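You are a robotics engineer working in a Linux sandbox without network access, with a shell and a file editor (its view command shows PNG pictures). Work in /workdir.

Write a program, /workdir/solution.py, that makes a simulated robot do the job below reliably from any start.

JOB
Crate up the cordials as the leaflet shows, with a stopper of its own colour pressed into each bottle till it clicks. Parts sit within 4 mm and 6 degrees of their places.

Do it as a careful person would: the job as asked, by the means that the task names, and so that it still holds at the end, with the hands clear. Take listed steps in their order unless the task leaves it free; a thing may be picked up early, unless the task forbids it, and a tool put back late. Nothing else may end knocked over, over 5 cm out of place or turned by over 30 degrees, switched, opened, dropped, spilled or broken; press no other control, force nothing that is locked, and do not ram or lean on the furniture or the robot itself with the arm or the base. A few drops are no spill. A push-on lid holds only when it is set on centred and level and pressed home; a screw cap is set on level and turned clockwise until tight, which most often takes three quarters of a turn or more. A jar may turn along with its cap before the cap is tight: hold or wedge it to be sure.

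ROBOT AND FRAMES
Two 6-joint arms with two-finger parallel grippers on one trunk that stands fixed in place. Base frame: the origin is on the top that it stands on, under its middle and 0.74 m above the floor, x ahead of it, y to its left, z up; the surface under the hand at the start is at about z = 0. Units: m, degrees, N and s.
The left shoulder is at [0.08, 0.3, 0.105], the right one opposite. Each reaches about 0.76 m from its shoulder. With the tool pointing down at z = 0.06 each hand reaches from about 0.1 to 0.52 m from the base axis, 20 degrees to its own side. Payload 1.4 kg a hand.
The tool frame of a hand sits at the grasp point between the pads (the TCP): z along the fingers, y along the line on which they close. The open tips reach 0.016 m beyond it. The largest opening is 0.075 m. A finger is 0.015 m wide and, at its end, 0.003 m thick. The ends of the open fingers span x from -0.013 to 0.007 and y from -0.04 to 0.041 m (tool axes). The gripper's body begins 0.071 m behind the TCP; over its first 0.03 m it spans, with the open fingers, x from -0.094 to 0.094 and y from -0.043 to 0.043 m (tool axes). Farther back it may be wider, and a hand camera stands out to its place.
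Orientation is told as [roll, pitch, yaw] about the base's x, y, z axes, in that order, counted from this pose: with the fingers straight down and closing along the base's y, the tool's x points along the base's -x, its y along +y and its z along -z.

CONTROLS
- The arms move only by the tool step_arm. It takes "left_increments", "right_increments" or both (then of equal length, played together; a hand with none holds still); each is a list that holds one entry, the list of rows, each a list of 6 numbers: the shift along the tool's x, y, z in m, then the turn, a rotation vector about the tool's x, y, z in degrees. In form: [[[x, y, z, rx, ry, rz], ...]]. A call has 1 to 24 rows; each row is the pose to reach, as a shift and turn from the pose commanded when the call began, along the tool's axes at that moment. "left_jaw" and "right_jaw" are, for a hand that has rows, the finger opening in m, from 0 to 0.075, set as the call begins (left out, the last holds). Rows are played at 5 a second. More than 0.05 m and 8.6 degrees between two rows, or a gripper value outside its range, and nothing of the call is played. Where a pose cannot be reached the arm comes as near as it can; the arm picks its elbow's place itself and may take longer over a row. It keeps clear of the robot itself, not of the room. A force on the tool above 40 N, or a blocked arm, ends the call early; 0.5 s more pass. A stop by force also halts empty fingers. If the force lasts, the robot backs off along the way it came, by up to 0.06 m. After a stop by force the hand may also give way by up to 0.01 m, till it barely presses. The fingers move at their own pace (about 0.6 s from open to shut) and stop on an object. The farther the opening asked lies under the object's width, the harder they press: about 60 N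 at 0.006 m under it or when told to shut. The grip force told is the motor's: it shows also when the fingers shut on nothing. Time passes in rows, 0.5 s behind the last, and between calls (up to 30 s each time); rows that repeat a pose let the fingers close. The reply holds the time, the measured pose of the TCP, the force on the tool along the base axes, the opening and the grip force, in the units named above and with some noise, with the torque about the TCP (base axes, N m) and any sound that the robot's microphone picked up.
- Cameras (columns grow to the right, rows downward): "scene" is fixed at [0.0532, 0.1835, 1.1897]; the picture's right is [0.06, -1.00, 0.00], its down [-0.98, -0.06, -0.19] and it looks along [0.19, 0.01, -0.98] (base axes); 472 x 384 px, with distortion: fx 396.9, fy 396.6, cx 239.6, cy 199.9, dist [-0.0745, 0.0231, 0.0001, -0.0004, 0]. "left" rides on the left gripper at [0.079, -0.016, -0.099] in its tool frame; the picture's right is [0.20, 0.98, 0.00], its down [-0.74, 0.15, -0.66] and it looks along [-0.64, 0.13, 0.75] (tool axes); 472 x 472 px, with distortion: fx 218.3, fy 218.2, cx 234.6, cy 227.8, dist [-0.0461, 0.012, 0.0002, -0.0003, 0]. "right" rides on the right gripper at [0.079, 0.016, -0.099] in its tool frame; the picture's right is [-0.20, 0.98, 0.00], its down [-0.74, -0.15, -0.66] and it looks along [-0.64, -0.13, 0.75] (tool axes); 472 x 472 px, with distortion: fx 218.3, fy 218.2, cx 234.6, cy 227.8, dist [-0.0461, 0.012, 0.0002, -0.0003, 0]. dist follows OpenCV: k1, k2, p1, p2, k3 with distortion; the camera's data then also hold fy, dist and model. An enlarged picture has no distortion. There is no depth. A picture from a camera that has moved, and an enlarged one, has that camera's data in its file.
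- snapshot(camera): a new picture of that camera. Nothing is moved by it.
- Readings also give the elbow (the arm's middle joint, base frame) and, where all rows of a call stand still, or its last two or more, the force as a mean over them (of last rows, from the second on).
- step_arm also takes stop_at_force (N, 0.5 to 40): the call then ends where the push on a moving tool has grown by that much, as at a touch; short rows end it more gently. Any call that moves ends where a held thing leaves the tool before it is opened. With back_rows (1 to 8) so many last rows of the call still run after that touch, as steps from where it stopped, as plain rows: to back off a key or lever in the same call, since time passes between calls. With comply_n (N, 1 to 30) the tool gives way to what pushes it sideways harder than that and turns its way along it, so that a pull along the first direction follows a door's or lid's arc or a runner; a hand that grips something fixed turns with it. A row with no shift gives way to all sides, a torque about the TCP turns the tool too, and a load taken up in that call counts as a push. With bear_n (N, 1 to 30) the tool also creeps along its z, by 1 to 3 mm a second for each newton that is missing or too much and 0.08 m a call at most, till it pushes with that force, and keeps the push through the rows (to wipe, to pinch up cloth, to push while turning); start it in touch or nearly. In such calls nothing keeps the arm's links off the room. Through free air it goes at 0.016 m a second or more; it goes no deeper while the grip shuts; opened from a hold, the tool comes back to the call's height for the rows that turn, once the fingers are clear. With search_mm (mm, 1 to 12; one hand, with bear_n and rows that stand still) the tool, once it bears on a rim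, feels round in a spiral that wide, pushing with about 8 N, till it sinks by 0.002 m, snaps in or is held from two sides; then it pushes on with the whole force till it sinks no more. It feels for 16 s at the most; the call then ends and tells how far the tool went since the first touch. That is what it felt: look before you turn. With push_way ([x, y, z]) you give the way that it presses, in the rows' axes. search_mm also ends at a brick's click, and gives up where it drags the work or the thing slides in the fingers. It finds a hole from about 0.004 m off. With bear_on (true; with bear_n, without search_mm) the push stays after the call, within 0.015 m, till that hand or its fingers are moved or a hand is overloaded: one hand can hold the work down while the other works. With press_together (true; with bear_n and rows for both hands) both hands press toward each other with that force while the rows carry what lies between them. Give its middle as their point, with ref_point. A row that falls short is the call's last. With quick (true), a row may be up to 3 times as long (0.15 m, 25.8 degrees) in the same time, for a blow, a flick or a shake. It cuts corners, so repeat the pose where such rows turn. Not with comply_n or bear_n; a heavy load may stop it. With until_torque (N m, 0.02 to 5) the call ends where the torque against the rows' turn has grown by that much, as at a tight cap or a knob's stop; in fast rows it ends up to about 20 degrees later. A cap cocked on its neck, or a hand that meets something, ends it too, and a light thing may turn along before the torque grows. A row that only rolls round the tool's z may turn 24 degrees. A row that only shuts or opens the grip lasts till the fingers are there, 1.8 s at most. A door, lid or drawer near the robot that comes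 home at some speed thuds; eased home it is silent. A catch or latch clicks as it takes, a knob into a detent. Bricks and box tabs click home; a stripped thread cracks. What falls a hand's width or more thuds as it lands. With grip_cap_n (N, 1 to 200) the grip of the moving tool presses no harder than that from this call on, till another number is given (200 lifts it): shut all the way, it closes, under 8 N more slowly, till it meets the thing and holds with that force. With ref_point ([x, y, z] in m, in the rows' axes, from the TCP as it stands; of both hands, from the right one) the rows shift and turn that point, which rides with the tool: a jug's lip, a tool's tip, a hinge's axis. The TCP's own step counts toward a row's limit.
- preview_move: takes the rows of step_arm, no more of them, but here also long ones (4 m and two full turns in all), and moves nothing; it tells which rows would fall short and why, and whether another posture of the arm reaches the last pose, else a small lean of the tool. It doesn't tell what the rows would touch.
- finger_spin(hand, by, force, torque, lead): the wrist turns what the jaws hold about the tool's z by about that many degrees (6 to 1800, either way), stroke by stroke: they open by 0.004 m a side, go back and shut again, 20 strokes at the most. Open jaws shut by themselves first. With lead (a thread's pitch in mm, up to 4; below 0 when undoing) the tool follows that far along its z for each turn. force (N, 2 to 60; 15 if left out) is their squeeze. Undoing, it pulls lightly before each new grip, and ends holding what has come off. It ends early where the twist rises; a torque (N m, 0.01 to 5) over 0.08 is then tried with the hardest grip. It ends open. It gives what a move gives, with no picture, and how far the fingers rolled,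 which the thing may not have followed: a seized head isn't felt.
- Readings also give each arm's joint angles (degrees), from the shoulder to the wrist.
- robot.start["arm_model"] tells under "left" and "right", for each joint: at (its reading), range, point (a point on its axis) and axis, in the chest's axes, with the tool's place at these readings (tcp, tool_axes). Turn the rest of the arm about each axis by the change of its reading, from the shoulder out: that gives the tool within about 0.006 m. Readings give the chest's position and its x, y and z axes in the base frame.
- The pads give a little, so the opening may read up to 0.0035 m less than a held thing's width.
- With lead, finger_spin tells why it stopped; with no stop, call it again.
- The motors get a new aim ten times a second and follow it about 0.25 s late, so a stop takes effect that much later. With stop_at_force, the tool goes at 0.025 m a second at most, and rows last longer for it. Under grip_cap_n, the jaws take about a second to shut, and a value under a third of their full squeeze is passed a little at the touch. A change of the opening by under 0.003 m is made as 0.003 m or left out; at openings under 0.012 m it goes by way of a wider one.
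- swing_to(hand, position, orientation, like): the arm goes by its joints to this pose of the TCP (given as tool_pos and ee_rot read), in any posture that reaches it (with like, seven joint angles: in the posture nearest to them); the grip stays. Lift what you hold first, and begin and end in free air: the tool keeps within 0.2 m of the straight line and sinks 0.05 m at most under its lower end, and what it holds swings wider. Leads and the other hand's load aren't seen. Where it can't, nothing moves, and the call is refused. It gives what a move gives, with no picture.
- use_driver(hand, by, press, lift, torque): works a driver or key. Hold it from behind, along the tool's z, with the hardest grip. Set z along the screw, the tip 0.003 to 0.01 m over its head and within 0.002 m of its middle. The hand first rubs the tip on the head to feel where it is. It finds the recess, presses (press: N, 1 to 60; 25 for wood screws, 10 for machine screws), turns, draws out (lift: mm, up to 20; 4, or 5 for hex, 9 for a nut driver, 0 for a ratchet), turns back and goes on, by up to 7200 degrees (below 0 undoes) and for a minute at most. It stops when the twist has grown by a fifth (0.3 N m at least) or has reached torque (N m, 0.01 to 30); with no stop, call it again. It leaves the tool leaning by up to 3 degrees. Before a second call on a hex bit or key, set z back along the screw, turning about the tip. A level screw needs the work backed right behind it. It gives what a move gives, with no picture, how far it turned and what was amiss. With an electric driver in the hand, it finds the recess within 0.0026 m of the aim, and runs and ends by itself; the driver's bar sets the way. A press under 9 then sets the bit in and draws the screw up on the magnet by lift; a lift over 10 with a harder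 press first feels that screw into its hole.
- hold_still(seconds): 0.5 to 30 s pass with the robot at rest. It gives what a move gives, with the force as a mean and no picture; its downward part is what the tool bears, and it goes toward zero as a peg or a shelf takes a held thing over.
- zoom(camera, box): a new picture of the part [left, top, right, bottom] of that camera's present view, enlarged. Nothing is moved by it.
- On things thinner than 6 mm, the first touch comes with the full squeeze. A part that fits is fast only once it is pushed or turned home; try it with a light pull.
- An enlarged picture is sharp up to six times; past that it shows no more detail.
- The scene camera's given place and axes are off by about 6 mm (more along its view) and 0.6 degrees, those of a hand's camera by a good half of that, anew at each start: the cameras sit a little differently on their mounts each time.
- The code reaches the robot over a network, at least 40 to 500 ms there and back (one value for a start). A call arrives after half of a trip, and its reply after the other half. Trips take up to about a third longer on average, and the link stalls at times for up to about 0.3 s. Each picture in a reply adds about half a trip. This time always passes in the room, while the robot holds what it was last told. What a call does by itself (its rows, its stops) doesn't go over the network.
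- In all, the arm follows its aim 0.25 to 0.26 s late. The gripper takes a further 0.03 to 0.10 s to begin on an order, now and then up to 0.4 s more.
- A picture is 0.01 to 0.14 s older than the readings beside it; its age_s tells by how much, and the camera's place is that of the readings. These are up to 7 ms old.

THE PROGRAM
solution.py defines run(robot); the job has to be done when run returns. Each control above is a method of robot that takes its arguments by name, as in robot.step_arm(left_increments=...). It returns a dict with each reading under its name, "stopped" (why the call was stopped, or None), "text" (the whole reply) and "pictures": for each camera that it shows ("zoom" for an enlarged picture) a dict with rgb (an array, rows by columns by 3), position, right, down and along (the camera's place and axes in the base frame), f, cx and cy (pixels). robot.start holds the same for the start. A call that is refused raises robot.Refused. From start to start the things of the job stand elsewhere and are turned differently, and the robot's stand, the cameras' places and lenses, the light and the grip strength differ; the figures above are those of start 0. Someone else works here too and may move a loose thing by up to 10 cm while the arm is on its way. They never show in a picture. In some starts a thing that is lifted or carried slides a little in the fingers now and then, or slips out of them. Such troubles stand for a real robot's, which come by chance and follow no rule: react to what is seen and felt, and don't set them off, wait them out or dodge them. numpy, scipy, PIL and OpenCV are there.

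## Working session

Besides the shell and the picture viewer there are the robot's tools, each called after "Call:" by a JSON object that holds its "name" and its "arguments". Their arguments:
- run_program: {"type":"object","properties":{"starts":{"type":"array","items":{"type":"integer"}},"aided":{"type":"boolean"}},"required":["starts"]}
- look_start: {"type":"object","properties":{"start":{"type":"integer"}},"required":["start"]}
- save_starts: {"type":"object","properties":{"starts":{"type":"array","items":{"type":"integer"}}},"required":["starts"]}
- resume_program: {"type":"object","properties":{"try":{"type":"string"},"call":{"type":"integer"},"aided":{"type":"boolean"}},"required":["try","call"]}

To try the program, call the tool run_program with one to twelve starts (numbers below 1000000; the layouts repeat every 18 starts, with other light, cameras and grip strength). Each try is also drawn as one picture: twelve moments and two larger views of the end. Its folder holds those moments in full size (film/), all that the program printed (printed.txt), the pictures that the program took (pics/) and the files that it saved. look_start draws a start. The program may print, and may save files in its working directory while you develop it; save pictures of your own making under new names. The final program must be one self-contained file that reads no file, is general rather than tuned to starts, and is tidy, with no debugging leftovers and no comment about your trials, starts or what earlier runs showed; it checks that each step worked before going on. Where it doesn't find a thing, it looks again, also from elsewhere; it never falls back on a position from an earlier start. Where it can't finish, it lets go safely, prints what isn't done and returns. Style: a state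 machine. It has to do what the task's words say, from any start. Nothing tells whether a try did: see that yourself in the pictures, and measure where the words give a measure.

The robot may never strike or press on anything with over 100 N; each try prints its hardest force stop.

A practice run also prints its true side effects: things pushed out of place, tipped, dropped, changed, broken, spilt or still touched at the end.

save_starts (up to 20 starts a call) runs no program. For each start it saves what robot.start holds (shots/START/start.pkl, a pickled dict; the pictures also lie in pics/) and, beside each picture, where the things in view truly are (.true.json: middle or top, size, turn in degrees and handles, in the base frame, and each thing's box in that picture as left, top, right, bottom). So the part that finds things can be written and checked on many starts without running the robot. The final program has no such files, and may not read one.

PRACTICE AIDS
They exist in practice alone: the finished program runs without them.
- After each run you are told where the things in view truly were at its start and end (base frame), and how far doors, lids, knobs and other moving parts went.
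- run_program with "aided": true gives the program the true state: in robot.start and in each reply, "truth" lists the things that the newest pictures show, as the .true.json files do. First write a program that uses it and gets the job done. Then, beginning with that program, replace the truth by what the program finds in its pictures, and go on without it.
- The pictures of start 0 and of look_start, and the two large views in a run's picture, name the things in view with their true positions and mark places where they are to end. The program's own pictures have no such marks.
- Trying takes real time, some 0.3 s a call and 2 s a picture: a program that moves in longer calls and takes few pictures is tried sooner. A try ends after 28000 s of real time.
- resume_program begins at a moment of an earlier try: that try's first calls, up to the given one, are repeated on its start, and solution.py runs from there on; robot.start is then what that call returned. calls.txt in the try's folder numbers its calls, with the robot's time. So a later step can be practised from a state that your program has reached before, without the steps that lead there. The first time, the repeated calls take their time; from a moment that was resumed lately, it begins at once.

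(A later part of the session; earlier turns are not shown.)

Call:
{"name": "run_program", "arguments": {"starts": [256,257,258,259,260,261,262,264,266,267,268,269], "aided": true}}

```text
start 256: the program ran to its end; ended at 1542 s after 848 calls; force stops 0; side effects: none; picture: runs/042_start256/film.png
truly, at the start (base frame, m): cordial crate middle [0.396, -0.118, 0.037], turned -123.0 degrees; long divider middle [0.496, 0.119, 0.055], turned -89.0 degrees; short divider middle [0.396, 0.117, 0.055], turned -89.0 degrees; short divider middle [0.446, 0.118, 0.055], turned -89.0 degrees; plum cordial bottle middle [0.224, -0.504, 0.083], turned -7.0 degrees; apple cordial bottle middle [0.396, -0.408, 0.083], turned -171.0 degrees; rhubarb cordial bottle middle [0.538, -0.524, 0.083], turned -10.0 degrees; rhubarb cordial bottle middle [0.544, -0.403, 0.083], turned 116.0 degrees; apple cordial bottle middle [0.232, -0.422, 0.083], turned -37.0 degrees; plum cordial bottle middle [0.341, -0.327, 0.083], turned 18.0 degrees; purple stopper middle [0.285, 0.116, 0.015], turned -33.0 degrees; yellow stopper middle [0.196, 0.044, 0.015], turned 91.0 degrees; pink stopper middle [0.164, -0.007, 0.015], turned 46.0 degrees; pink stopper middle [0.517, -0.325, 0.015], turned -89.0 degrees; yellow stopper middle [0.146, -0.236, 0.015], turned -139.0 degrees; purple stopper middle [0.539, -0.175, 0.015], turned 21.0 degrees
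truly, at the end (base frame, m): cordial crate middle [0.398, -0.119, 0.037], turned -110.0 degrees; long divider middle [0.399, -0.118, 0.051], turned -110.0 degrees; short divider middle [0.388, -0.146, 0.051], turned 158.0 degrees; short divider middle [0.408, -0.091, 0.051], turned -16.0 degrees; plum cordial bottle middle [0.448, -0.073, 0.091], turned 96.0 degrees; apple cordial bottle middle [0.538, -0.288, 0.023], turned 109.0 degrees; rhubarb cordial bottle middle [0.538, -0.524, 0.083], turned -10.0 degrees; rhubarb cordial bottle middle [0.544, -0.403, 0.083], turned 116.0 degrees; apple cordial bottle middle [0.426, -0.127, 0.091], turned 24.0 degrees; plum cordial bottle middle [0.341, -0.327, 0.083], turned 18.0 degrees; purple stopper middle [0.285, 0.116, 0.015], turned -33.0 degrees; yellow stopper middle [0.196, 0.044, 0.015], turned 91.0 degrees; pink stopper middle [0.164, -0.007, 0.015], turned 46.0 degrees; pink stopper middle [0.496, -0.36, 0.013], turned -38.0 degrees; yellow stopper middle [0.146, -0.236, 0.015], turned -139.0 degrees; purple stopper middle [0.539, -0.175, 0.015], turned 20.0 degrees
Trouble: the right arm was stopped.
Trouble: the plum bottle is not seen in the fingers.
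Trouble: the plum bottle is not seen in the fingers.
Trouble: the plum bottle is not seen where it was set down.
Trouble: the right arm was stopped.
Trouble: the apple bottle is not seen in the fingers.
Trouble: the apple bottle is not seen in the fingers.
Trouble: the apple bottle is not seen where it was set down.
Trouble: not found: apple bottle.
Trouble: the right arm has not arrived.
Trouble: the right arm has not arrived.
Trouble: the right arm has not arrived.
Trouble: the right arm has not arrived.
Not done: apple bottle, rhubarb bottle, rhubarb bottle, apple bottle, plum bottle, plum stopper, apple stopper, rhubarb stopper, rhubarb stopper, apple stopper, plum stopper.
pictures 408 time 1541.7 rss 349
calls 849 cpu 140

start 257: the program ran to its end; ended at 1644 s after 915 calls; force stops 0; side effects: none; picture: runs/042_start257/film.png
truly, at the start (base frame, m): cordial crate middle [0.417, 0.127, 0.037], turned 164.0 degrees; long divider middle [0.47, 0.355, 0.055], turned -112.0 degrees; short divider middle [0.378, 0.393, 0.055], turned -112.0 degrees; short divider middle [0.424, 0.374, 0.055], turned -112.0 degrees; plum cordial bottle middle [0.473, -0.309, 0.083], turned -156.0 degrees; apple cordial bottle middle [0.388, -0.205, 0.083], turned -22.0 degrees; rhubarb cordial bottle middle [0.64, 0.094, 0.083], turned -67.0 degrees; rhubarb cordial bottle middle [0.146, -0.051, 0.083], turned -148.0 degrees; apple cordial bottle middle [0.433, -0.121, 0.083], turned 167.0 degrees; plum cordial bottle middle [0.281, -0.131, 0.083], turned -23.0 degrees; purple stopper middle [0.243, -0.294, 0.015], turned -167.0 degrees; yellow stopper middle [0.155, 0.341, 0.015], turned 54.0 degrees; pink stopper middle [0.192, 0.155, 0.013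], turned -66.0 degrees; pink stopper middle [0.565, -0.132, 0.015], turned 78.0 degrees; yellow stopper middle [0.265, 0.385, 0.015], turned 14.0 degrees; purple stopper middle [0.341, -0.058, 0.015], turned -147.0 degrees
truly, at the end (base frame, m): cordial crate middle [0.382, 0.127, 0.037], turned 177.0 degrees; long divider middle [0.383, 0.128, 0.051], turned 177.0 degrees; short divider middle [0.413, 0.126, 0.051], turned 86.0 degrees; short divider middle [0.353, 0.129, 0.051], turned 87.0 degrees; plum cordial bottle middle [0.441, 0.095, 0.091], turned -109.0 degrees; apple cordial bottle middle [0.381, 0.1, 0.091], turned 5.0 degrees; rhubarb cordial bottle middle [0.322, 0.099, 0.091], turned -81.0 degrees; rhubarb cordial bottle middle [0.443, 0.153, 0.091], turned -122.0 degrees; apple cordial bottle middle [0.385, 0.155, 0.091], turned 163.0 degrees; plum cordial bottle middle [0.325, 0.159, 0.091], turned -7.0 degrees; purple stopper middle [0.441, 0.095, 0.174], turned -154.0 degrees; yellow stopper middle [0.385, 0.155, 0.174], turned 10.0 degrees; pink stopper middle [0.443, 0.153, 0.174], turned -158.0 degrees; pink stopper middle [0.322, 0.099, 0.174], turned 113.0 degrees; yellow stopper middle [0.381, 0.1, 0.174], turned -61.0 degrees; purple stopper middle [0.325, 0.159, 0.174], turned -122.0 degrees
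Trouble: the rhubarb stopper did not click.
The crate is packed and all bottles are stoppered.
pictures 335 time 1644.3 rss 272
calls 916 cpu 141

start 258: the program ran to its end; ended at 1321 s after 802 calls; force stops 0; side effects: none; picture: runs/042_start258/film.png
truly, at the start (base frame, m): cordial crate middle [0.403, 0.201, 0.037], turned -89.0 degrees; long divider middle [0.4, 0.508, 0.055], turned -91.0 degrees; short divider middle [0.3, 0.51, 0.055], turned -91.0 degrees; short divider middle [0.35, 0.509, 0.055], turned -91.0 degrees; plum cordial bottle middle [0.311, -0.142, 0.083], turned -58.0 degrees; apple cordial bottle middle [0.249, 0.0, 0.083], turned 150.0 degrees; rhubarb cordial bottle middle [0.336, 0.035, 0.083], turned -151.0 degrees; rhubarb cordial bottle middle [0.119, 0.121, 0.083], turned -158.0 degrees; apple cordial bottle middle [0.162, -0.056, 0.083], turned -118.0 degrees; plum cordial bottle middle [0.524, 0.151, 0.083], turned 148.0 degrees; purple stopper middle [0.166, 0.207, 0.015], turned 52.0 degrees; yellow stopper middle [0.609, 0.238, 0.015], turned 146.0 degrees; pink stopper middle [0.296, 0.109, 0.015], turned 154.0 degrees; yellow stopper middle [0.192, 0.113, 0.015], turned -78.0 degrees; purple stopper middle [0.398, 0.375, 0.015], turned 164.0 degrees; stopper block middle [0.245, 0.2, 0.009], turned -90.0 degrees
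truly, at the end (base frame, m): cordial crate middle [0.404, 0.201, 0.037], turned -89.0 degrees; long divider middle [0.404, 0.201, 0.051], turned 91.0 degrees; short divider middle [0.404, 0.23, 0.051], turned -179.0 degrees; short divider middle [0.405, 0.172, 0.051], turned -179.0 degrees; plum cordial bottle middle [0.376, 0.142, 0.091], turned -38.0 degrees; apple cordial bottle middle [0.376, 0.202, 0.091], turned 172.0 degrees; rhubarb cordial bottle middle [0.375, 0.259, 0.091], turned -150.0 degrees; rhubarb cordial bottle middle [0.435, 0.143, 0.091], turned -107.0 degrees; apple cordial bottle middle [0.435, 0.202, 0.091], turned -97.0 degrees; plum cordial bottle middle [0.433, 0.262, 0.091], turned 130.0 degrees; purple stopper middle [0.376, 0.142, 0.174], turned -17.0 degrees; yellow stopper middle [0.435, 0.202, 0.174], turned 84.0 degrees; pink stopper middle [0.435, 0.143, 0.174], turned 135.0 degrees; pink stopper middle [0.375, 0.259, 0.174], turned 80.0 degrees; yellow stopper middle [0.376, 0.202, 0.174], turned -106.0 degrees; purple stopper middle [0.433, 0.262, 0.174], turned -135.0 degrees
The crate is packed and all bottles are stoppered.
pictures 329 time 1321.1 rss 282
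calls 803 cpu 116

start 259: the program ran to its end; ended at 1689 s after 916 calls; force stops 0; side effects: none; picture: runs/042_start259/film.png
truly, at the start (base frame, m): cordial crate middle [0.404, 0.23, 0.037], turned -82.0 degrees; long divider middle [0.444, 0.498, 0.055], turned -72.0 degrees; short divider middle [0.349, 0.466, 0.055], turned -72.0 degrees; short divider middle [0.397, 0.482, 0.055], turned -72.0 degrees; plum cordial bottle middle [0.233, -0.008, 0.083], turned 68.0 degrees; apple cordial bottle middle [0.379, -0.222, 0.083], turned 143.0 degrees; rhubarb cordial bottle middle [0.238, -0.188, 0.083], turned 157.0 degrees; rhubarb cordial bottle middle [0.648, 0.084, 0.083], turned -101.0 degrees; apple cordial bottle middle [0.106, -0.063, 0.083], turned 142.0 degrees; plum cordial bottle middle [0.361, -0.024, 0.083], turned 83.0 degrees; purple stopper middle [0.179, 0.312, 0.015], turned -121.0 degrees; yellow stopper middle [0.345, 0.052, 0.015], turned -94.0 degrees; pink stopper middle [0.17, 0.077, 0.015], turned -168.0 degrees; pink stopper middle [0.294, 0.166, 0.013], turned -83.0 degrees; yellow stopper middle [0.556, 0.066, 0.015], turned 112.0 degrees; purple stopper middle [0.554, 0.136, 0.015], turned -116.0 degrees
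truly, at the end (base frame, m): cordial crate middle [0.404, 0.23, 0.037], turned -82.0 degrees; long divider middle [0.404, 0.23, 0.051], turned 98.0 degrees; short divider middle [0.408, 0.201, 0.051], turned -173.0 degrees; short divider middle [0.4, 0.259, 0.051], turned -172.0 degrees; plum cordial bottle middle [0.424, 0.292, 0.091], turned 88.0 degrees; apple cordial bottle middle [0.435, 0.233, 0.091], turned 171.0 degrees; rhubarb cordial bottle middle [0.442, 0.177, 0.091], turned -153.0 degrees; rhubarb cordial bottle middle [0.367, 0.284, 0.091], turned -113.0 degrees; apple cordial bottle middle [0.376, 0.227, 0.091], turned -169.0 degrees; plum cordial bottle middle [0.384, 0.167, 0.091], turned 112.0 degrees; purple stopper middle [0.384, 0.167, 0.174], turned 7.0 degrees; yellow stopper middle [0.435, 0.233, 0.174], turned -56.0 degrees; pink stopper middle [0.442, 0.177, 0.174], turned -128.0 degrees; pink stopper middle [0.367, 0.284, 0.174], turned -111.0 degrees; yellow stopper middle [0.376, 0.227, 0.174], turned 100.0 degrees; purple stopper middle [0.424, 0.292, 0.174], turned -116.0 degrees
Trouble: the apple bottle does not sit right.
Trouble: no way is found to bring the apple bottle to its place.
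Trouble: no way is found to bring the apple bottle to its place.
Trouble: no way is found to bring the apple bottle to its place.
Trouble: no way is found to bring the apple bottle to its place.
Trouble: no way is found to bring the apple bottle to its place.
Trouble: no way is found to bring the apple bottle to its place.
Trouble: no way is found to bring the apple bottle to its place.
Trouble: no way is found to bring the apple bottle to its place.
Trouble: no way is found to bring the apple bottle to its place.
Not done: apple bottle.
pictures 381 time 1688.8 rss 286
calls 917 cpu 123

start 260: the program ran to its end; ended at 1526 s after 887 calls; force stops 0; side effects: none; picture: runs/042_start260/film.png
truly, at the start (base frame, m): cordial crate middle [0.417, -0.04, 0.037], turned -9.0 degrees; long divider middle [0.259, 0.196, 0.055], turned -29.0 degrees; short divider middle [0.211, 0.108, 0.055], turned -29.0 degrees; short divider middle [0.235, 0.152, 0.055], turned -29.0 degrees; plum cordial bottle middle [0.688, -0.363, 0.083], turned 151.0 degrees; apple cordial bottle middle [0.751, -0.147, 0.083], turned -147.0 degrees; rhubarb cordial bottle middle [0.329, -0.441, 0.083], turned 147.0 degrees; rhubarb cordial bottle middle [0.532, -0.182, 0.083], turned -38.0 degrees; apple cordial bottle middle [0.514, -0.324, 0.083], turned 99.0 degrees; plum cordial bottle middle [0.435, -0.473, 0.083], turned 157.0 degrees; purple stopper middle [0.461, -0.218, 0.015], turned 114.0 degrees; yellow stopper middle [0.202, -0.021, 0.015], turned -39.0 degrees; pink stopper middle [0.334, -0.304, 0.015], turned 130.0 degrees; pink stopper middle [0.586, 0.023, 0.015], turned 50.0 degrees; yellow stopper middle [0.114, -0.095, 0.015], turned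 -4.0 degrees; purple stopper middle [0.159, 0.025, 0.015], turned 16.0 degrees
truly, at the end (base frame, m): cordial crate middle [0.383, -0.039, 0.037], turned -9.0 degrees; long divider middle [0.384, -0.039, 0.051], turned -9.0 degrees; short divider middle [0.414, -0.044, 0.051], turned -100.0 degrees; short divider middle [0.355, -0.035, 0.051], turned -100.0 degrees; plum cordial bottle middle [0.439, -0.077, 0.091], turned -158.0 degrees; apple cordial bottle middle [0.378, -0.067, 0.091], turned -115.0 degrees; rhubarb cordial bottle middle [0.321, -0.059, 0.091], turned -141.0 degrees; rhubarb cordial bottle middle [0.446, -0.02, 0.091], turned -18.0 degrees; apple cordial bottle middle [0.389, -0.012, 0.091], turned 134.0 degrees; plum cordial bottle middle [0.331, -0.002, 0.091], turned -143.0 degrees; purple stopper middle [0.439, -0.077, 0.174], turned 135.0 degrees; yellow stopper middle [0.389, -0.012, 0.174], turned -68.0 degrees; pink stopper middle [0.321, -0.059, 0.174], turned 171.0 degrees; pink stopper middle [0.446, -0.02, 0.174], turned 30.0 degrees; yellow stopper middle [0.378, -0.067, 0.174], turned -13.0 degrees; purple stopper middle [0.331, -0.002, 0.174], turned 36.0 degrees
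Trouble: the apple bottle does not sit right.
Trouble: the apple bottle does not sit right.
The crate is packed and all bottles are stoppered.
pictures 349 time 1526.4 rss 287
calls 888 cpu 112

start 261: the program ran to its end; ended at 1504 s after 931 calls; force stops 0; side effects: none; picture: runs/042_start261/film.png
truly, at the start (base frame, m): cordial crate middle [0.363, 0.199, 0.037], turned -85.0 degrees; long divider middle [0.464, 0.507, 0.055], turned -70.0 degrees; short divider middle [0.37, 0.473, 0.055], turned -70.0 degrees; short divider middle [0.417, 0.49, 0.055], turned -70.0 degrees; plum cordial bottle middle [0.105, 0.14, 0.083], turned 50.0 degrees; apple cordial bottle middle [0.375, -0.252, 0.083], turned -163.0 degrees; rhubarb cordial bottle middle [0.11, -0.015, 0.083], turned 41.0 degrees; rhubarb cordial bottle middle [0.321, 0.032, 0.083], turned 1.0 degrees; apple cordial bottle middle [0.327, -0.147, 0.083], turned -38.0 degrees; plum cordial bottle middle [0.416, -0.095, 0.083], turned 72.0 degrees; purple stopper middle [0.494, 0.061, 0.015], turned 87.0 degrees; yellow stopper middle [0.184, 0.217, 0.015], turned 11.0 degrees; pink stopper middle [0.466, 0.341, 0.015], turned 109.0 degrees; pink stopper middle [0.264, 0.407, 0.015], turned -166.0 degrees; yellow stopper middle [0.479, 0.152, 0.015], turned -57.0 degrees; purple stopper middle [0.525, 0.258, 0.015], turned -130.0 degrees
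truly, at the end (base frame, m): cordial crate middle [0.363, 0.199, 0.037], turned -85.0 degrees; long divider middle [0.363, 0.199, 0.051], turned 95.0 degrees; short divider middle [0.366, 0.169, 0.051], turned -175.0 degrees; short divider middle [0.36, 0.228, 0.051], turned -175.0 degrees; plum cordial bottle middle [0.339, 0.138, 0.091], turned 92.0 degrees; apple cordial bottle middle [0.334, 0.195, 0.091], turned -141.0 degrees; rhubarb cordial bottle middle [0.33, 0.256, 0.091], turned 87.0 degrees; rhubarb cordial bottle middle [0.398, 0.143, 0.091], turned 17.0 degrees; apple cordial bottle middle [0.394, 0.202, 0.091], turned -22.0 degrees; plum cordial bottle middle [0.388, 0.26, 0.091], turned 89.0 degrees; purple stopper middle [0.388, 0.26, 0.174], turned 75.0 degrees; yellow stopper middle [0.394, 0.202, 0.174], turned -55.0 degrees; pink stopper middle [0.33, 0.256, 0.174], turned 175.0 degrees; pink stopper middle [0.398, 0.143, 0.174], turned 130.0 degrees; yellow stopper middle [0.334, 0.195, 0.174], turned -134.0 degrees; purple stopper middle [0.339, 0.138, 0.174], turned -125.0 degrees
Trouble: the left arm was stopped.
The crate is packed and all bottles are stoppered.
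pictures 382 time 1503.9 rss 304
calls 932 cpu 152

start 262: the program ran to its end; ended at 1519 s after 795 calls; force stops 0; side effects: none; picture: runs/042_start262/film.png
truly, at the start (base frame, m): cordial crate middle [0.365, 0.013, 0.037], turned -77.0 degrees; long divider middle [0.47, 0.29, 0.055], turned -70.0 degrees; short divider middle [0.376, 0.257, 0.055], turned -70.0 degrees; short divider middle [0.423, 0.274, 0.055], turned -70.0 degrees; plum cordial bottle middle [0.394, -0.242, 0.083], turned -8.0 degrees; apple cordial bottle middle [0.195, -0.207, 0.083], turned 33.0 degrees; rhubarb cordial bottle middle [0.58, -0.191, 0.083], turned 44.0 degrees; rhubarb cordial bottle middle [0.548, -0.28, 0.083], turned 84.0 degrees; apple cordial bottle middle [0.555, -0.103, 0.083], turned -150.0 degrees; plum cordial bottle middle [0.326, -0.374, 0.083], turned -40.0 degrees; purple stopper middle [0.241, -0.392, 0.015], turned 38.0 degrees; yellow stopper middle [0.21, 0.294, 0.015], turned -162.0 degrees; pink stopper middle [0.356, -0.127, 0.015], turned -91.0 degrees; pink stopper middle [0.158, 0.018, 0.015], turned -15.0 degrees; yellow stopper middle [0.285, -0.216, 0.015], turned 22.0 degrees; divider rack middle [0.423, 0.274, 0.013], turned -70.0 degrees
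truly, at the end (base frame, m): cordial crate middle [0.366, 0.013, 0.037], turned -77.0 degrees; long divider middle [0.366, 0.012, 0.051], turned -77.0 degrees; short divider middle [0.372, -0.017, 0.051], turned 13.0 degrees; short divider middle [0.359, 0.041, 0.051], turned 13.0 degrees; plum cordial bottle middle [0.38, 0.076, 0.091], turned 14.0 degrees; apple cordial bottle middle [0.396, 0.019, 0.091], turned 80.0 degrees; rhubarb cordial bottle middle [0.324, 0.066, 0.091], turned 108.0 degrees; rhubarb cordial bottle middle [0.407, -0.038, 0.091], turned 106.0 degrees; apple cordial bottle middle [0.338, 0.007, 0.091], turned -131.0 degrees; plum cordial bottle middle [0.352, -0.052, 0.091], turned 23.0 degrees; purple stopper middle [0.352, -0.052, 0.174], turned 131.0 degrees; yellow stopper middle [0.396, 0.019, 0.174], turned 163.0 degrees; pink stopper middle [0.407, -0.038, 0.174], turned -148.0 degrees; pink stopper middle [0.324, 0.066, 0.174], turned 19.0 degrees; yellow stopper middle [0.338, 0.007, 0.174], turned 55.0 degrees; purple stopper middle [0.38, 0.076, 0.174], turned 3.0 degrees
The apple bottle has slid in the fingers and is taken anew.
The crate is packed and all bottles are stoppered.
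pictures 307 time 1518.7 rss 292
calls 796 cpu 104

start 264: the program ran to its end; ended at 1436 s after 785 calls; force stops 0; side effects: none; picture: runs/042_start264/film.png
truly, at the start (base frame, m): cordial crate middle [0.377, -0.225, 0.037], turned -87.0 degrees; long divider middle [0.354, 0.048, 0.055], turned -125.0 degrees; short divider middle [0.272, 0.105, 0.055], turned -125.0 degrees; short divider middle [0.313, 0.076, 0.055], turned -125.0 degrees; plum cordial bottle middle [0.144, -0.55, 0.083], turned 117.0 degrees; apple cordial bottle middle [0.478, -0.523, 0.083], turned -128.0 degrees; rhubarb cordial bottle middle [0.369, -0.527, 0.083], turned 140.0 degrees; rhubarb cordial bottle middle [0.522, -0.408, 0.083], turned 143.0 degrees; apple cordial bottle middle [0.322, -0.405, 0.083], turned -10.0 degrees; plum cordial bottle middle [0.531, -0.231, 0.083], turned 128.0 degrees; purple stopper middle [0.251, -0.441, 0.015], turned 114.0 degrees; yellow stopper middle [0.503, -0.317, 0.015], turned 138.0 degrees; pink stopper middle [0.188, -0.157, 0.015], turned 124.0 degrees; pink stopper middle [0.375, -0.628, 0.015], turned -93.0 degrees; yellow stopper middle [0.148, -0.47, 0.015], turned 63.0 degrees; purple stopper middle [0.285, -0.178, 0.013], turned 30.0 degrees
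truly, at the end (base frame, m): cordial crate middle [0.379, -0.249, 0.037], turned -99.0 degrees; long divider middle [0.38, -0.25, 0.051], turned -99.0 degrees; short divider middle [0.375, -0.279, 0.051], turned 171.0 degrees; short divider middle [0.384, -0.22, 0.051], turned 170.0 degrees; plum cordial bottle middle [0.419, -0.198, 0.091], turned -171.0 degrees; apple cordial bottle middle [0.351, -0.244, 0.091], turned -68.0 degrees; rhubarb cordial bottle middle [0.36, -0.188, 0.091], turned -169.0 degrees; rhubarb cordial bottle middle [0.398, -0.313, 0.091], turned -176.0 degrees; apple cordial bottle middle [0.41, -0.253, 0.091], turned 50.0 degrees; plum cordial bottle middle [0.34, -0.303, 0.091], turned -172.0 degrees; purple stopper middle [0.419, -0.198, 0.174], turned 168.0 degrees; yellow stopper middle [0.351, -0.244, 0.174], turned 90.0 degrees; pink stopper middle [0.36, -0.188, 0.174], turned 135.0 degrees; pink stopper middle [0.398, -0.313, 0.174], turned -53.0 degrees; yellow stopper middle [0.41, -0.253, 0.174], turned 176.0 degrees; purple stopper middle [0.34, -0.303, 0.174], turned -2.0 degrees
The crate is packed and all bottles are stoppered.
pictures 295 time 1436.0 rss 268
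calls 786 cpu 133

start 266: the program ran to its end; ended at 1573 s after 875 calls; force stops 0; side effects: none; picture: runs/042_start266/film.png
truly, at the start (base frame, m): cordial crate middle [0.405, 0.014, 0.037], turned -92.0 degrees; long divider middle [0.44, 0.246, 0.055], turned -89.0 degrees; short divider middle [0.34, 0.245, 0.055], turned -89.0 degrees; short divider middle [0.387, 0.246, 0.055], turned -89.0 degrees; plum cordial bottle middle [0.177, -0.204, 0.083], turned -68.0 degrees; apple cordial bottle middle [0.375, -0.356, 0.083], turned 107.0 degrees; rhubarb cordial bottle middle [0.338, -0.185, 0.083], turned -89.0 degrees; apple cordial bottle middle [0.142, -0.092, 0.083], turned -77.0 degrees; plum cordial bottle middle [0.552, -0.075, 0.083], turned 117.0 degrees; purple stopper middle [0.155, 0.086, 0.015], turned -143.0 degrees; yellow stopper middle [0.547, 0.023, 0.015], turned 52.0 degrees; pink stopper middle [0.23, 0.248, 0.015], turned -120.0 degrees; pink stopper middle [0.549, -0.168, 0.015], turned 145.0 degrees; yellow stopper middle [0.294, 0.067, 0.015], turned 106.0 degrees; purple stopper middle [0.277, 0.152, 0.013], turned 87.0 degrees; divider rack middle [0.39, 0.246, 0.013], turned -89.0 degrees
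truly, at the end (base frame, m): cordial crate middle [0.405, 0.014, 0.037], turned -93.0 degrees; long divider middle [0.405, 0.014, 0.051], turned -93.0 degrees; short divider middle [0.407, 0.043, 0.051], turned -3.0 degrees; short divider middle [0.404, -0.015, 0.051], turned -3.0 degrees; plum cordial bottle middle [0.438, 0.07, 0.091], turned -30.0 degrees; apple cordial bottle middle [0.376, 0.017, 0.091], turned 173.0 degrees; rhubarb cordial bottle middle [0.377, 0.074, 0.091], turned -75.0 degrees; rhubarb cordial bottle middle [0.433, -0.046, 0.091], turned 119.0 degrees; apple cordial bottle middle [0.433, 0.012, 0.091], turned -40.0 degrees; plum cordial bottle middle [0.374, -0.044, 0.091], turned 135.0 degrees; purple stopper middle [0.438, 0.07, 0.174], turned -144.0 degrees; yellow stopper middle [0.376, 0.017, 0.174], turned 89.0 degrees; pink stopper middle [0.377, 0.074, 0.174], turned 176.0 degrees; pink stopper middle [0.433, -0.046, 0.174], turned 173.0 degrees; yellow stopper middle [0.433, 0.012, 0.174], turned 75.0 degrees; purple stopper middle [0.374, -0.044, 0.174], turned 116.0 degrees
The crate is packed and all bottles are stoppered.
pictures 314 time 1573.3 rss 331
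calls 876 cpu 117

start 267: the program ran to its end; ended at 930 s after 432 calls; force stops 0; side effects: none; picture: runs/042_start267/film.png
truly, at the start (base frame, m): cordial crate middle [0.359, -0.06, 0.037], turned -82.0 degrees; long divider middle [0.373, 0.167, 0.055], turned -93.0 degrees; short divider middle [0.273, 0.173, 0.055], turned -93.0 degrees; short divider middle [0.323, 0.17, 0.055], turned -93.0 degrees; plum cordial bottle middle [0.171, -0.433, 0.083], turned 121.0 degrees; apple cordial bottle middle [0.513, -0.332, 0.083], turned -147.0 degrees; rhubarb cordial bottle middle [0.463, -0.231, 0.083], turned 102.0 degrees; rhubarb cordial bottle middle [0.292, -0.49, 0.083], turned 29.0 degrees; apple cordial bottle middle [0.354, -0.293, 0.083], turned -166.0 degrees; plum cordial bottle middle [0.518, -0.147, 0.083], turned 113.0 degrees; purple stopper middle [0.535, -0.243, 0.015], turned 35.0 degrees; yellow stopper middle [0.439, 0.126, 0.015], turned 170.0 degrees; pink stopper middle [0.102, 0.054, 0.015], turned 142.0 degrees; pink stopper middle [0.245, -0.074, 0.015], turned 80.0 degrees; yellow stopper middle [0.262, -0.301, 0.015], turned 19.0 degrees; purple stopper middle [0.445, 0.076, 0.015], turned -92.0 degrees
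truly, at the end (base frame, m): cordial crate middle [0.359, -0.06, 0.037], turned -82.0 degrees; long divider middle [0.359, -0.06, 0.051], turned -82.0 degrees; short divider middle [0.364, -0.089, 0.051], turned -171.0 degrees; short divider middle [0.355, -0.031, 0.051], turned -172.0 degrees; plum cordial bottle middle [0.38, 0.004, 0.091], turned -149.0 degrees; apple cordial bottle middle [0.513, -0.332, 0.083], turned -147.0 degrees; rhubarb cordial bottle middle [0.463, -0.231, 0.083], turned 102.0 degrees; rhubarb cordial bottle middle [0.292, -0.49, 0.083], turned 29.0 degrees; apple cordial bottle middle [0.354, -0.293, 0.083], turned -166.0 degrees; plum cordial bottle middle [0.518, -0.147, 0.083], turned 113.0 degrees; purple stopper middle [0.535, -0.243, 0.015], turned 35.0 degrees; yellow stopper middle [0.439, 0.126, 0.015], turned 170.0 degrees; pink stopper middle [0.102, 0.054, 0.015], turned 142.0 degrees; pink stopper middle [0.245, -0.074, 0.015], turned 80.0 degrees; yellow stopper middle [0.262, -0.301, 0.015], turned 19.0 degrees; purple stopper middle [0.445, 0.076, 0.015], turned -92.0 degrees
Trouble: the right arm was stopped.
Trouble: the plum bottle is not seen in the fingers.
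Trouble: the plum bottle is not seen in the fingers.
Trouble: the plum bottle does not go into its place.
Trouble: the plum bottle does not go into its place.
Trouble: the plum bottle does not go into its place.
Trouble: the plum bottle does not go into its place.
Trouble: the plum bottle does not go into its place.
Trouble: the plum bottle does not go into its place.
Trouble: the right arm was stopped.
Trouble: the right arm was stopped.
Not done: plum bottle, apple bottle, rhubarb bottle, rhubarb bottle, apple bottle, plum bottle, plum stopper, apple stopper, rhubarb stopper, rhubarb stopper, apple stopper, plum stopper.
pictures 177 time 930.1 rss 332
calls 433 cpu 112

start 268: the program ran to its end; ended at 1576 s after 813 calls; force stops 0; side effects: none; picture: runs/042_start268/film.png
truly, at the start (base frame, m): cordial crate middle [0.348, -0.156, 0.037], turned -91.0 degrees; long divider middle [0.49, 0.081, 0.055], turned -89.0 degrees; short divider middle [0.39, 0.08, 0.055], turned -89.0 degrees; short divider middle [0.44, 0.081, 0.055], turned -89.0 degrees; plum cordial bottle middle [0.2, -0.527, 0.083], turned -155.0 degrees; apple cordial bottle middle [0.283, -0.632, 0.083], turned 47.0 degrees; rhubarb cordial bottle middle [0.552, -0.377, 0.083], turned 152.0 degrees; rhubarb cordial bottle middle [0.288, -0.463, 0.083], turned -87.0 degrees; apple cordial bottle middle [0.163, -0.183, 0.083], turned -141.0 degrees; plum cordial bottle middle [0.441, -0.548, 0.083], turned -114.0 degrees; purple stopper middle [0.375, -0.348, 0.015], turned 79.0 degrees; yellow stopper middle [0.33, 0.121, 0.015], turned 51.0 degrees; pink stopper middle [0.315, -0.338, 0.015], turned 25.0 degrees; pink stopper middle [0.379, -0.438,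 0.015], turned -29.0 degrees; yellow stopper middle [0.346, -0.544, 0.015], turned -57.0 degrees; purple stopper middle [0.481, -0.225, 0.015], turned -57.0 degrees
truly, at the end (base frame, m): cordial crate middle [0.37, -0.156, 0.037], turned -102.0 degrees; long divider middle [0.37, -0.156, 0.051], turned -102.0 degrees; short divider middle [0.364, -0.185, 0.051], turned 167.0 degrees; short divider middle [0.377, -0.128, 0.051], turned -13.0 degrees; plum cordial bottle middle [0.412, -0.106, 0.091], turned -66.0 degrees; apple cordial bottle middle [0.343, -0.15, 0.091], turned 145.0 degrees; rhubarb cordial bottle middle [0.354, -0.093, 0.091], turned 180.0 degrees; rhubarb cordial bottle middle [0.388, -0.22, 0.091], turned 0.0 degrees; apple cordial bottle middle [0.399, -0.164, 0.091], turned -134.0 degrees; plum cordial bottle middle [0.33, -0.208, 0.091], turned -47.0 degrees; purple stopper middle [0.33, -0.208, 0.174], turned 95.0 degrees; yellow stopper middle [0.343, -0.15, 0.174], turned 38.0 degrees; pink stopper middle [0.354, -0.093, 0.174], turned 71.0 degrees; pink stopper middle [0.388, -0.22, 0.174], turned 18.0 degrees; yellow stopper middle [0.399, -0.164, 0.174], turned 21.0 degrees; purple stopper middle [0.412, -0.106, 0.174], turned -119.0 degrees
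The crate is packed and all bottles are stoppered.
pictures 333 time 1576.2 rss 273
calls 814 cpu 127

start 269: the program ran to its end; ended at 2225 s after 1067 calls; force stops 0; side effects: none; picture: runs/042_start269/film.png
truly, at the start (base frame, m): cordial crate middle [0.567, -0.205, 0.037], turned -59.0 degrees; long divider middle [0.351, 0.169, 0.055], turned -121.0 degrees; short divider middle [0.266, 0.221, 0.055], turned -121.0 degrees; short divider middle [0.308, 0.195, 0.055], turned -121.0 degrees; plum cordial bottle middle [0.178, -0.484, 0.083], turned 178.0 degrees; apple cordial bottle middle [0.439, -0.427, 0.083], turned -68.0 degrees; rhubarb cordial bottle middle [0.202, -0.411, 0.083], turned -9.0 degrees; rhubarb cordial bottle middle [0.319, -0.097, 0.083], turned 49.0 degrees; apple cordial bottle middle [0.34, -0.452, 0.083], turned 116.0 degrees; plum cordial bottle middle [0.165, -0.22, 0.083], turned 111.0 degrees; purple stopper middle [0.38, -0.261, 0.015], turned 145.0 degrees; yellow stopper middle [0.157, -0.043, 0.015], turned 24.0 degrees; pink stopper middle [0.405, -0.074, 0.015], turned 74.0 degrees; pink stopper middle [0.351, -0.353, 0.015], turned -63.0 degrees; yellow stopper middle [0.202, 0.026, 0.013], turned -72.0 degrees; purple stopper middle [0.407, -0.158, 0.015], turned 171.0 degrees
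truly, at the end (base frame, m): cordial crate middle [0.533, -0.207, 0.037], turned -37.0 degrees; long divider middle [0.533, -0.207, 0.051], turned 143.0 degrees; short divider middle [0.556, -0.225, 0.051], turned -128.0 degrees; short divider middle [0.51, -0.19, 0.051], turned -128.0 degrees; plum cordial bottle middle [0.56, -0.266, 0.091], turned -78.0 degrees; apple cordial bottle middle [0.516, -0.23, 0.091], turned -45.0 degrees; rhubarb cordial bottle middle [0.469, -0.194, 0.091], turned 55.0 degrees; rhubarb cordial bottle middle [0.6, -0.218, 0.091], turned 41.0 degrees; apple cordial bottle middle [0.55, -0.183, 0.091], turned 150.0 degrees; plum cordial bottle middle [0.502, -0.147, 0.091], turned 94.0 degrees; purple stopper middle [0.502, -0.147, 0.174], turned 149.0 degrees; yellow stopper middle [0.55, -0.183, 0.174], turned -22.0 degrees; pink stopper middle [0.6, -0.218, 0.174], turned 26.0 degrees; pink stopper middle [0.469, -0.194, 0.174], turned -23.0 degrees; yellow stopper middle [0.516, -0.23, 0.174], turned -7.0 degrees; purple stopper middle [0.56, -0.266, 0.174], turned -133.0 degrees
Trouble: the plum bottle does not sit right.
Trouble: the rhubarb stopper is not between the fingers.
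Trouble: no way is found to bring the rhubarb bottle to its place.
Trouble: no way is found to bring the rhubarb bottle to its place.
Trouble: no way is found to bring the rhubarb bottle to its place.
Trouble: no way is found to bring the rhubarb bottle to its place.
Trouble: no way is found to bring the rhubarb bottle to its place.
Trouble: no way is found to bring the rhubarb bottle to its place.
Trouble: no way is found to bring the rhubarb bottle to its place.
Trouble: no way is found to bring the rhubarb bottle to its place.
Trouble: no way is found to bring the rhubarb bottle to its place.
Not done: rhubarb bottle.
pictures 465 time 2224.9 rss 301
calls 1068 cpu 166
```

```bash
cd /workdir; grep -n "TROUBLE\|STOPPED\|TEXT" runs/042_start267/log.txt | cut -c1-420 | head -30
```

```text
315: 285  633s TEXT right hand out of reach, approached as far as the arm can: row 1 (row 1: the arm can't take that pose from this posture; short by 0.0 m and 4.0 degree
316: 286  634s TROUBLE the right arm was stopped
324: 290  644s TROUBLE the plum bottle is not seen in the fingers
332: 293  650s TROUBLE the plum bottle is not seen in the fingers
378: 327  729s TROUBLE the plum bottle does not go into its place
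408: 345  762s TROUBLE the plum bottle does not go into its place
438: 363  795s TROUBLE the plum bottle does not go into its place
468: 381  828s TROUBLE the plum bottle does not go into its place
498: 399  861s TROUBLE the plum bottle does not go into its place
528: 417  893s TROUBLE the plum bottle does not go into its place
532: 420  899s TEXT right hand out of reach, approached as far as the arm can: row 3 (row 3: the arm would meet the robot's body; short by 0.005 m and 0.0 degrees)
533: 421  900s TROUBLE the right arm was stopped
537: 423  903s TEXT right hand out of reach, approached as far as the arm can: row 3 (row 3: the arm would meet the robot's body; short by 0.006 m and 1.0 degrees)
538: 424  904s TROUBLE the right arm was stopped
```

```bash
cd /workdir && grep -n "TROUBLE\|STOPPED\|TEXT" runs/042_start256/log.txt | cut -c1-420 | head -30; cat lg
```

```text
330: 295  535s TEXT right hand out of reach, approached as far as the arm can: row 1 (row 1: the arm can't take that pose from this posture; short by 0.0 m and 6.0 degree
331: 296  536s TROUBLE the right arm was stopped
342: 300  547s TROUBLE the plum bottle is not seen in the fingers
353: 303  552s TROUBLE the plum bottle is not seen in the fingers
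380: 319  589s TROUBLE the plum bottle is not seen where it was set down
477: 433  781s TEXT right hand out of reach, approached as far as the arm can: row 1 (row 1: the arm can't take that pose from this posture; short by 0.0 m and 5.0 degree
478: 434  781s TROUBLE the right arm was stopped
486: 438  791s TROUBLE the apple bottle is not seen in the fingers
494: 441  795s TROUBLE the apple bottle is not seen in the fingers
527: 460  835s TROUBLE the apple bottle is not seen where it was set down
632: 610 1124s TROUBLE not found: apple bottle
747: 776 1429s TROUBLE the right arm has not arrived
755: 782 1435s TROUBLE the right arm has not arrived
763: 788 1440s TROUBLE the right arm has not arrived
817: 835 1512s TROUBLE the right arm has not arrived
#!/bin/bash
# lg run a b
awk -v a=$2 -v b=$3 '$1>=a&&$1<=b' runs/$1/log.txt | cut -c1-5,12-170 | sed 's/  */ /g'
```

```bash
cd /workdir && sed -n 280,385p runs/042_start267/log.txt | cut -c1-260
```

```text
 252  576s ALIGN
 253  576s   fit scene 0.74 0.56 0.63 0.56 0.37 0.44 0.43 0.60 0.54 0.55 0.76
 256  576s   fit right bottle n116 s0.55 err[ 2.7 -0.3  0.1] tilt 0.5/0 | crate n20 s0.91 err[ 2.4 -1.  -0.4] tilt 0.2/0 miss [  0.8  -2.7 104. ]
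 256  576s   fit left bottle n70 s0.52 err[ 2.  -0.7  0.6] tilt 0.5/0 | crate n148 s0.76 err[ 2.2 -0.6 -0.4] tilt 0.2/0 miss [  0.8  -3.  104.5]
 256  576s   fit scene crate n37 s0.86 err[ 2.5 -0.5 -0.4] tilt 0.2/0 miss [  0.7  -3.  104.5]
 257  581s     glide r miss [3.1 0.6 0.8] h 92.8 push 0.0 F [3. 3. 1.] jaw 26.2 tilt 0.3
 258  583s     glide r miss [1.2 2.4 0.9] h 92.9 push 0.0 F [4. 3. 2.] jaw 26.2 tilt 0.5
 259  584s     glide r miss [0.2 0.8 0.2] h 92.2 push 0.0 F [-2. -2. -5.] jaw 26.2 tilt 0.1
 262  584s   fit right bottle n117 s0.56 err[ 2.4 -1.5  0.2] tilt 0.1/1 | crate n23 s0.86 err[ 2.5 -1.1 -0.4] tilt 0.2/0 miss [-0.   2.  93.1]
 262  584s   fit left bottle n72 s0.54 err[ 2.2 -1.6  0.6] tilt 0.2/1 | crate n141 s0.76 err[ 2.6 -0.7 -0.4] tilt 0.2/0 miss [ 0.2  1.7 93.5]
 262  584s   fit scene crate n39 s0.85 err[ 2.6 -0.6 -0.4] tilt 0.2/0 miss [ 0.1  1.7 93.5]
 263  588s     glide r miss [0.7 1.1 1.2] h 93.2 push 0.0 F [ 2.  1. -3.] jaw 26.2 tilt 0.5
 264  590s     glide r miss [0.8 0.8 1.1] h 93.1 push 0.0 F [-2. -1. -6.] jaw 26.2 tilt 0.3
 265  591s     glide r miss [-1.2 -0.3 -1.2] h 90.8 push 0.0 F [-2.  1. -2.] jaw 26.2 tilt 0.3
 266  593s     glide r miss [-1.3  0.1 -1.4] h 90.6 push 0.0 F [ 1.  2. -4.] jaw 26.2 tilt 0.3
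 267  594s     glide r miss [-0.3  0.6  0.5] h 92.5 push 0.0 F [-1. -0. -7.] jaw 26.2 tilt 0.2
 267  594s LOWER
 268  596s     glide r miss [ 0.9 -0.8  1.9] h 89.5 push 0.0 F [ 2.  2. -2.] jaw 26.2 tilt 0.3
 269  599s     glide r miss [ 1.  -0.2  0.2] h 82.7 push 0.0 F [5. 4. 1.] jaw 26.2 tilt 0.1
 270  601s     glide r miss [ 0.7  0.  -0.7] h 76.8 push 0.0 F [ 4.  3. -0.] jaw 26.2 tilt 0.3
 271  604s     glide r miss [-0.2 -0.6  1.2] h 70.2 push 0.0 F [ 3.  2. -1.] jaw 26.2 tilt 0.2
 272  606s     glide r miss [-0.5 -0.4 -0. ] h 64.0 push 0.0 F [ 3.  3. -1.] jaw 26.2 tilt 0.2
 273  609s     glide r miss [ 0.2 -1.  -0.5] h 58.5 push 0.0 F [4. 3. 0.] jaw 26.2 tilt 0.1
 274  613s     glide r miss [-0.  -0.3 -0.8] h 34.2 push 0.0 F [ 4.  3. -1.] jaw 26.2 tilt 0.2
 275  617s     glide r miss [-0.5 -0.2 -1. ] h 10.0 push 0.0 F [ 6.  5. -1.] jaw 26.2 tilt 0.2
 275  617s STAND
 276  619s     glide r miss [-1.   0.  -1.5] h 8.5 push 0.0 F [ 4.  3. -1.] jaw 26.2 tilt 0.3
 279  619s   fit right bottle n79 s0.54 err[ 1.9 -1.6  0.1] tilt 0.4/0 | crate n39 s0.80 err[ 2.  -0.5 -0.4] tilt 0.2/0 miss [-0.6 -0.1 10.1]
 279  619s   fit left bottle n50 s0.43 err[ 2.7 -0.9 -0.4] tilt 0.3/0 | crate n183 s0.77 err[ 2.6 -0.2 -0.4] tilt 0.2/0 miss [0.2 0.2 9.5]
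 279  619s   fit scene bottle n8 s0.55 err[ 2.8 -1.2 -0.4] tilt 0.3/0 | crate n76 s0.70 err[ 2.7 -0.6 -0.4] tilt 0.2/0 miss [0.2 0.4 9.5]
 280  623s     glide r miss [-0.9 -0.2 -1.1] h 4.9 push 0.0 F [ 3.  3. -2.] jaw 26.2 tilt 0.2
 281  625s     glide r miss [-0.1 -0.9 -1.1] h 4.9 push 0.0 F [ 3.  3. -3.] jaw 26.2 tilt 0.2
 282  626s     glide r miss [-1.9 -0.9  0.2] h 6.2 push 0.0 F [ 1.  1. -5.] jaw 26.2 tilt 0.3
 283  628s     glide r miss [ 0.  -0.   1.4] h 7.4 push 0.0 F [-2. -3. -6.] jaw 26.2 tilt 0.1
 284  630s     glide r miss [ 0.8  0.7 -0.2] h -0.2 push 0.0 F [3. 1. 2.] jaw 26.2 tilt 0.2
 285  633s TEXT right hand out of reach, approached as far as the arm can: row 1 (row 1: the arm can't take that pose from this posture; short by 0.0 m and 4.0 degree
 286  634s TROUBLE the right arm was stopped
 286  634s RECOVER
 286  634s LIFT
 288  644s     glide r miss [14.4 14.3 20.1] h 118.1 push 0.0 F [-4. -3. -5.] jaw 56.2 tilt 4.6
 290  644s   fit left bottle n85 s0.03 err[ 20.1  15.6 117.3] tilt 7.1/0 | crate n59 s0.47 err[ 2.7 -0.6 -0.4] tilt 0.2/0 miss [ 25.4  24.2 118.8]
 290  644s   fit right bottle n123 s0.08 err[ 21.1  16.3 118. ] tilt 7.3/0 miss [ 26.5  25.  119.6]
 290  644s   fit left bottle n87 s0.05 err[ 20.1  15.6 117.3] tilt 7.1/0 | crate n59 s0.47 err[ 2.7 -0.6 -0.4] tilt 0.2/0 miss [ 25.4  24.2 118.8]
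 290  644s   fit right bottle n123 s0.08 err[ 21.2  16.4 118.1] tilt 7.3/0 miss [ 26.8  25.2 119.6]
 290  644s TROUBLE the plum bottle is not seen in the fingers
 290  644s RECOVER
 290  644s LIFT
 291  650s     glide r miss [13.8 14.  24. ] h 144.9 push 0.0 F [-2. -3. -3.] jaw 56.2 tilt 4.6
 293  650s   fit left bottle n87 s0.05 err[ 29.3  25.  143.1] tilt 11.6/0 | crate n25 s0.35 err[ 2.6 -0.6 -0.4] tilt 0.2/0 miss [ 39.2  38.1 145.7]
 293  650s   fit right bottle n123 s0.16 err[ 29.3  25.  143.1] tilt 11.6/0 miss [ 39.2  38.1 145.7]
 293  650s   fit left bottle n88 s0.03 err[ 29.3  25.  143.2] tilt 11.6/0 | crate n25 s0.31 err[ 2.7 -0.6 -0.4] tilt 0.2/0 miss [ 39.2  38.1 145.8]
 293  650s   fit right bottle n123 s0.17 err[ 29.3  25.  143.2] tilt 11.6/0 miss [ 39.2  38.1 145.8]
 293  650s TROUBLE the plum bottle is not seen in the fingers
 293  650s RECOVER
 293  650s LIFT
 294  656s     glide r miss [11.9 12.  17.7] h 165.5 push 0.0 F [-2. -2. -3.] jaw 56.2 tilt 3.8
 297  656s   fit left bottle n89 s0.01 err[ 37.4  33.4 162.6] tilt 15.5/0 miss [ 51.2  50.3 166.5]
 297  656s   fit right bottle n120 s0.14 err[ 37.4  33.4 162.6] tilt 15.5/0 miss [ 51.2  50.3 166.5]
 297  656s   fit scene bottle n30 s0.15 err[ 37.4  33.4 162.6] tilt 15.5/0 miss [ 51.2  50.3 166.5]
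 297  656s   fit left bottle n86 s0.01 err[ 37.4  33.4 162.6] tilt 15.5/0 miss [ 51.2  50.3 166.5]
 297  656s   fit right bottle n122 s0.14 err[ 37.4  33.4 162.6] tilt 15.5/0 miss [ 51.2  50.3 166.5]
 297  656s   fit scene bottle n21 s0.33 err[ 34.1  35.8 162.9] tilt 14.8/0 miss [ 46.1  53.2 166.5]
 298  656s   fit scene 0.75 0.57 0.63 0.10 0.57 0.36 0.43 0.45 0.59 0.54 0.55 0.76
 298  656s CARRY
 300  668s    go left [-60. -27.  23. -59. -22.  64.] miss [-0.4  0.4 -0.5]
 303  685s    go right [-44. -41.  32. -27.  -4.  -6.] miss [ 6.3 -7.2 12.8]
 303  685s ALIGN
 304  685s   fit scene 0.00 0.51 0.39 0.59 0.37 0.66
 305  685s   fit right 0.03 0.56
 308  685s   fit right bottle n123 s0.05 err[-337.  -298.2   48.2] tilt 4.4/0 miss [ 13.7 -16.   49.1]
 308  685s   fit left bottle n74 s0.08 err[-337.  -298.3   48.2] tilt 4.4/0 miss [ 13.8 -16.   49. ]
 308  685s   fit scene bottle n57 s0.01 err[-337.  -298.3   48.2] tilt 4.4/0 miss [ 13.8 -16.1  49. ]
 308  685s   fit right bottle n123 s0.05 err[-338.  -297.4   48. ] tilt 5.0/0 miss [ 12.8 -16.3  48.9]
 308  685s   fit left bottle n77 s0.08 err[-338.  -297.4   48. ] tilt 5.0/0 miss [ 12.8 -16.3  48.9]
 308  685s   fit scene bottle n58 s0.00 err[-338.1 -297.5   48. ] tilt 5.0/0 miss [ 12.8 -16.3  48.9]
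 308  685s LOWER
 309  694s     glide r miss [ 9.7 -9.2  5.7] h 30.6 push 0.0 F [-1.  0.  0.] jaw 56.2 tilt 2.0
 310  696s     glide r miss [ 7.6 -8.   4. ] h 39.5 push 0.0 F [-0.  1. -3.] jaw 56.2 tilt 2.0
 313  696s   fit right bottle n122 s0.04 err[-341.6 -293.7   40.1] tilt 2.1/0 miss [ 6.7 -9.  40.7]
 313  696s   fit left bottle n80 s0.06 err[-341.5 -293.7   40. ] tilt 2.0/0 miss [ 6.8 -9.  40.7]
 313  696s   fit scene bottle n56 s0.01 err[-341.6 -293.7   40. ] tilt 2.0/0 miss [ 6.8 -9.  40.7]
 313  696s   fit right bottle n124 s0.04 err[-342.8 -293.    39.6] tilt 2.7/0 miss [ 6.  -9.1 40.2]
 313  696s   fit left bottle n80 s0.06 err[-342.8 -293.    39.6] tilt 2.7/0 miss [ 6.  -9.1 40.2]
 313  696s   fit scene bottle n57 s0.01 err[-342.8 -293.    39.6] tilt 2.7/0 miss [ 6.  -9.1 40.2]
 314  702s     glide r miss [ 7.6 -9.8  4.7] h 45.5 push 0.0 F [-0.  0. -3.] jaw 56.2 tilt 2.4
 315  704s     glide r miss [ 6.7 -7.7  5. ] h 45.8 push 0.0 F [-2. -2. -2.] jaw 56.2 tilt 1.8
 316  706s     glide r miss [ 5.3 -3.1  0.7] h 41.4 push 0.0 F [-1. -1.  0.] jaw 56.2 tilt 0.7
 317  708s     glide r miss [ 2.8 -2.6  1.6] h 42.4 push 0.0 F [ 1.  0. -3.] jaw 56.2 tilt 0.8
 318  709s     glide r miss [ 2.  -1.2  1.2] h 42.0 push 0.0 F [-1.  0. -2.] jaw 56.2 tilt 0.6
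 319  711s     glide r miss [ 0.3 -0.4 -0.5] h 40.2 push 0.0 F [-1.  0.  1.] jaw 56.2 tilt 0.2
 320  713s     glide r miss [-0.2 -0.6  1. ] h 31.2 push 0.0 F [-0. -2.  2.] jaw 56.2 tilt 0.2
 321  716s     glide r miss [ 0.4 -0.6  0.6] h 20.8 push 0.0 F [ 1. -0.  2.] jaw 56.2 tilt 0.4
 322  718s     glide r miss [ 0.8 -0.1 -0.1] h 15.1 push 0.0 F [ 1. -0.  3.] jaw 56.2 tilt 0.2
 323  720s     glide r miss [-1.1 -1.3  0.1] h 10.3 push 0.0 F [2. 0. 1.] jaw 56.2 tilt 0.3
 324  722s     glide r miss [1.9 1.7 0.3] h 3.3 push 0.0 F [ 0. -1.  2.] jaw 56.2 tilt 0.4
 325  724s     glide r miss [-0.9 -1.   0.7] h -1.3 push 0.0 F [2. 1. 2.] jaw 56.2 tilt 0.5
 326  726s     glide r miss [-0.6 -0.8  0.4] h -6.6 push 0.0 F [1. 1. 2.] jaw 56.2 tilt 0.1
 327  729s     glide r miss [-1.  -0.1 -0.2] h -12.2 push 0.0 F [-1. -3.  2.] jaw 56.2 tilt 0.3
 327  729s TROUBLE the plum bottle does not go into its place
 327  729s RECOVER
 327  729s LIFT
 328  733s     glide r miss [ 0.6 -0.4  0.5] h 27.5 push 0.0 F [ 0.  0. -2.] jaw 56.2 tilt 0.2
 331  733s   fit left bottle n99 s0.05 err[-346.9 -287.8   27.5] tilt 0.3/0 miss [-0.1 -1.1 28.1]
 331  733s   fit right bottle n123 s0.07 err[-347.  -288.    28.4] tilt 0.5/0 miss [-0.1 -1.5 29. ]
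 331  733s   fit scene bottle n76 s0.00 err[-346.9 -288.    28.4] tilt 0.5/0 miss [-0.  -1.5 29. ]
 331  733s   fit left bottle n99 s0.05 err[-347.  -287.7   27.5] tilt 0.3/0 miss [-0.2 -1.1 28.1]
```

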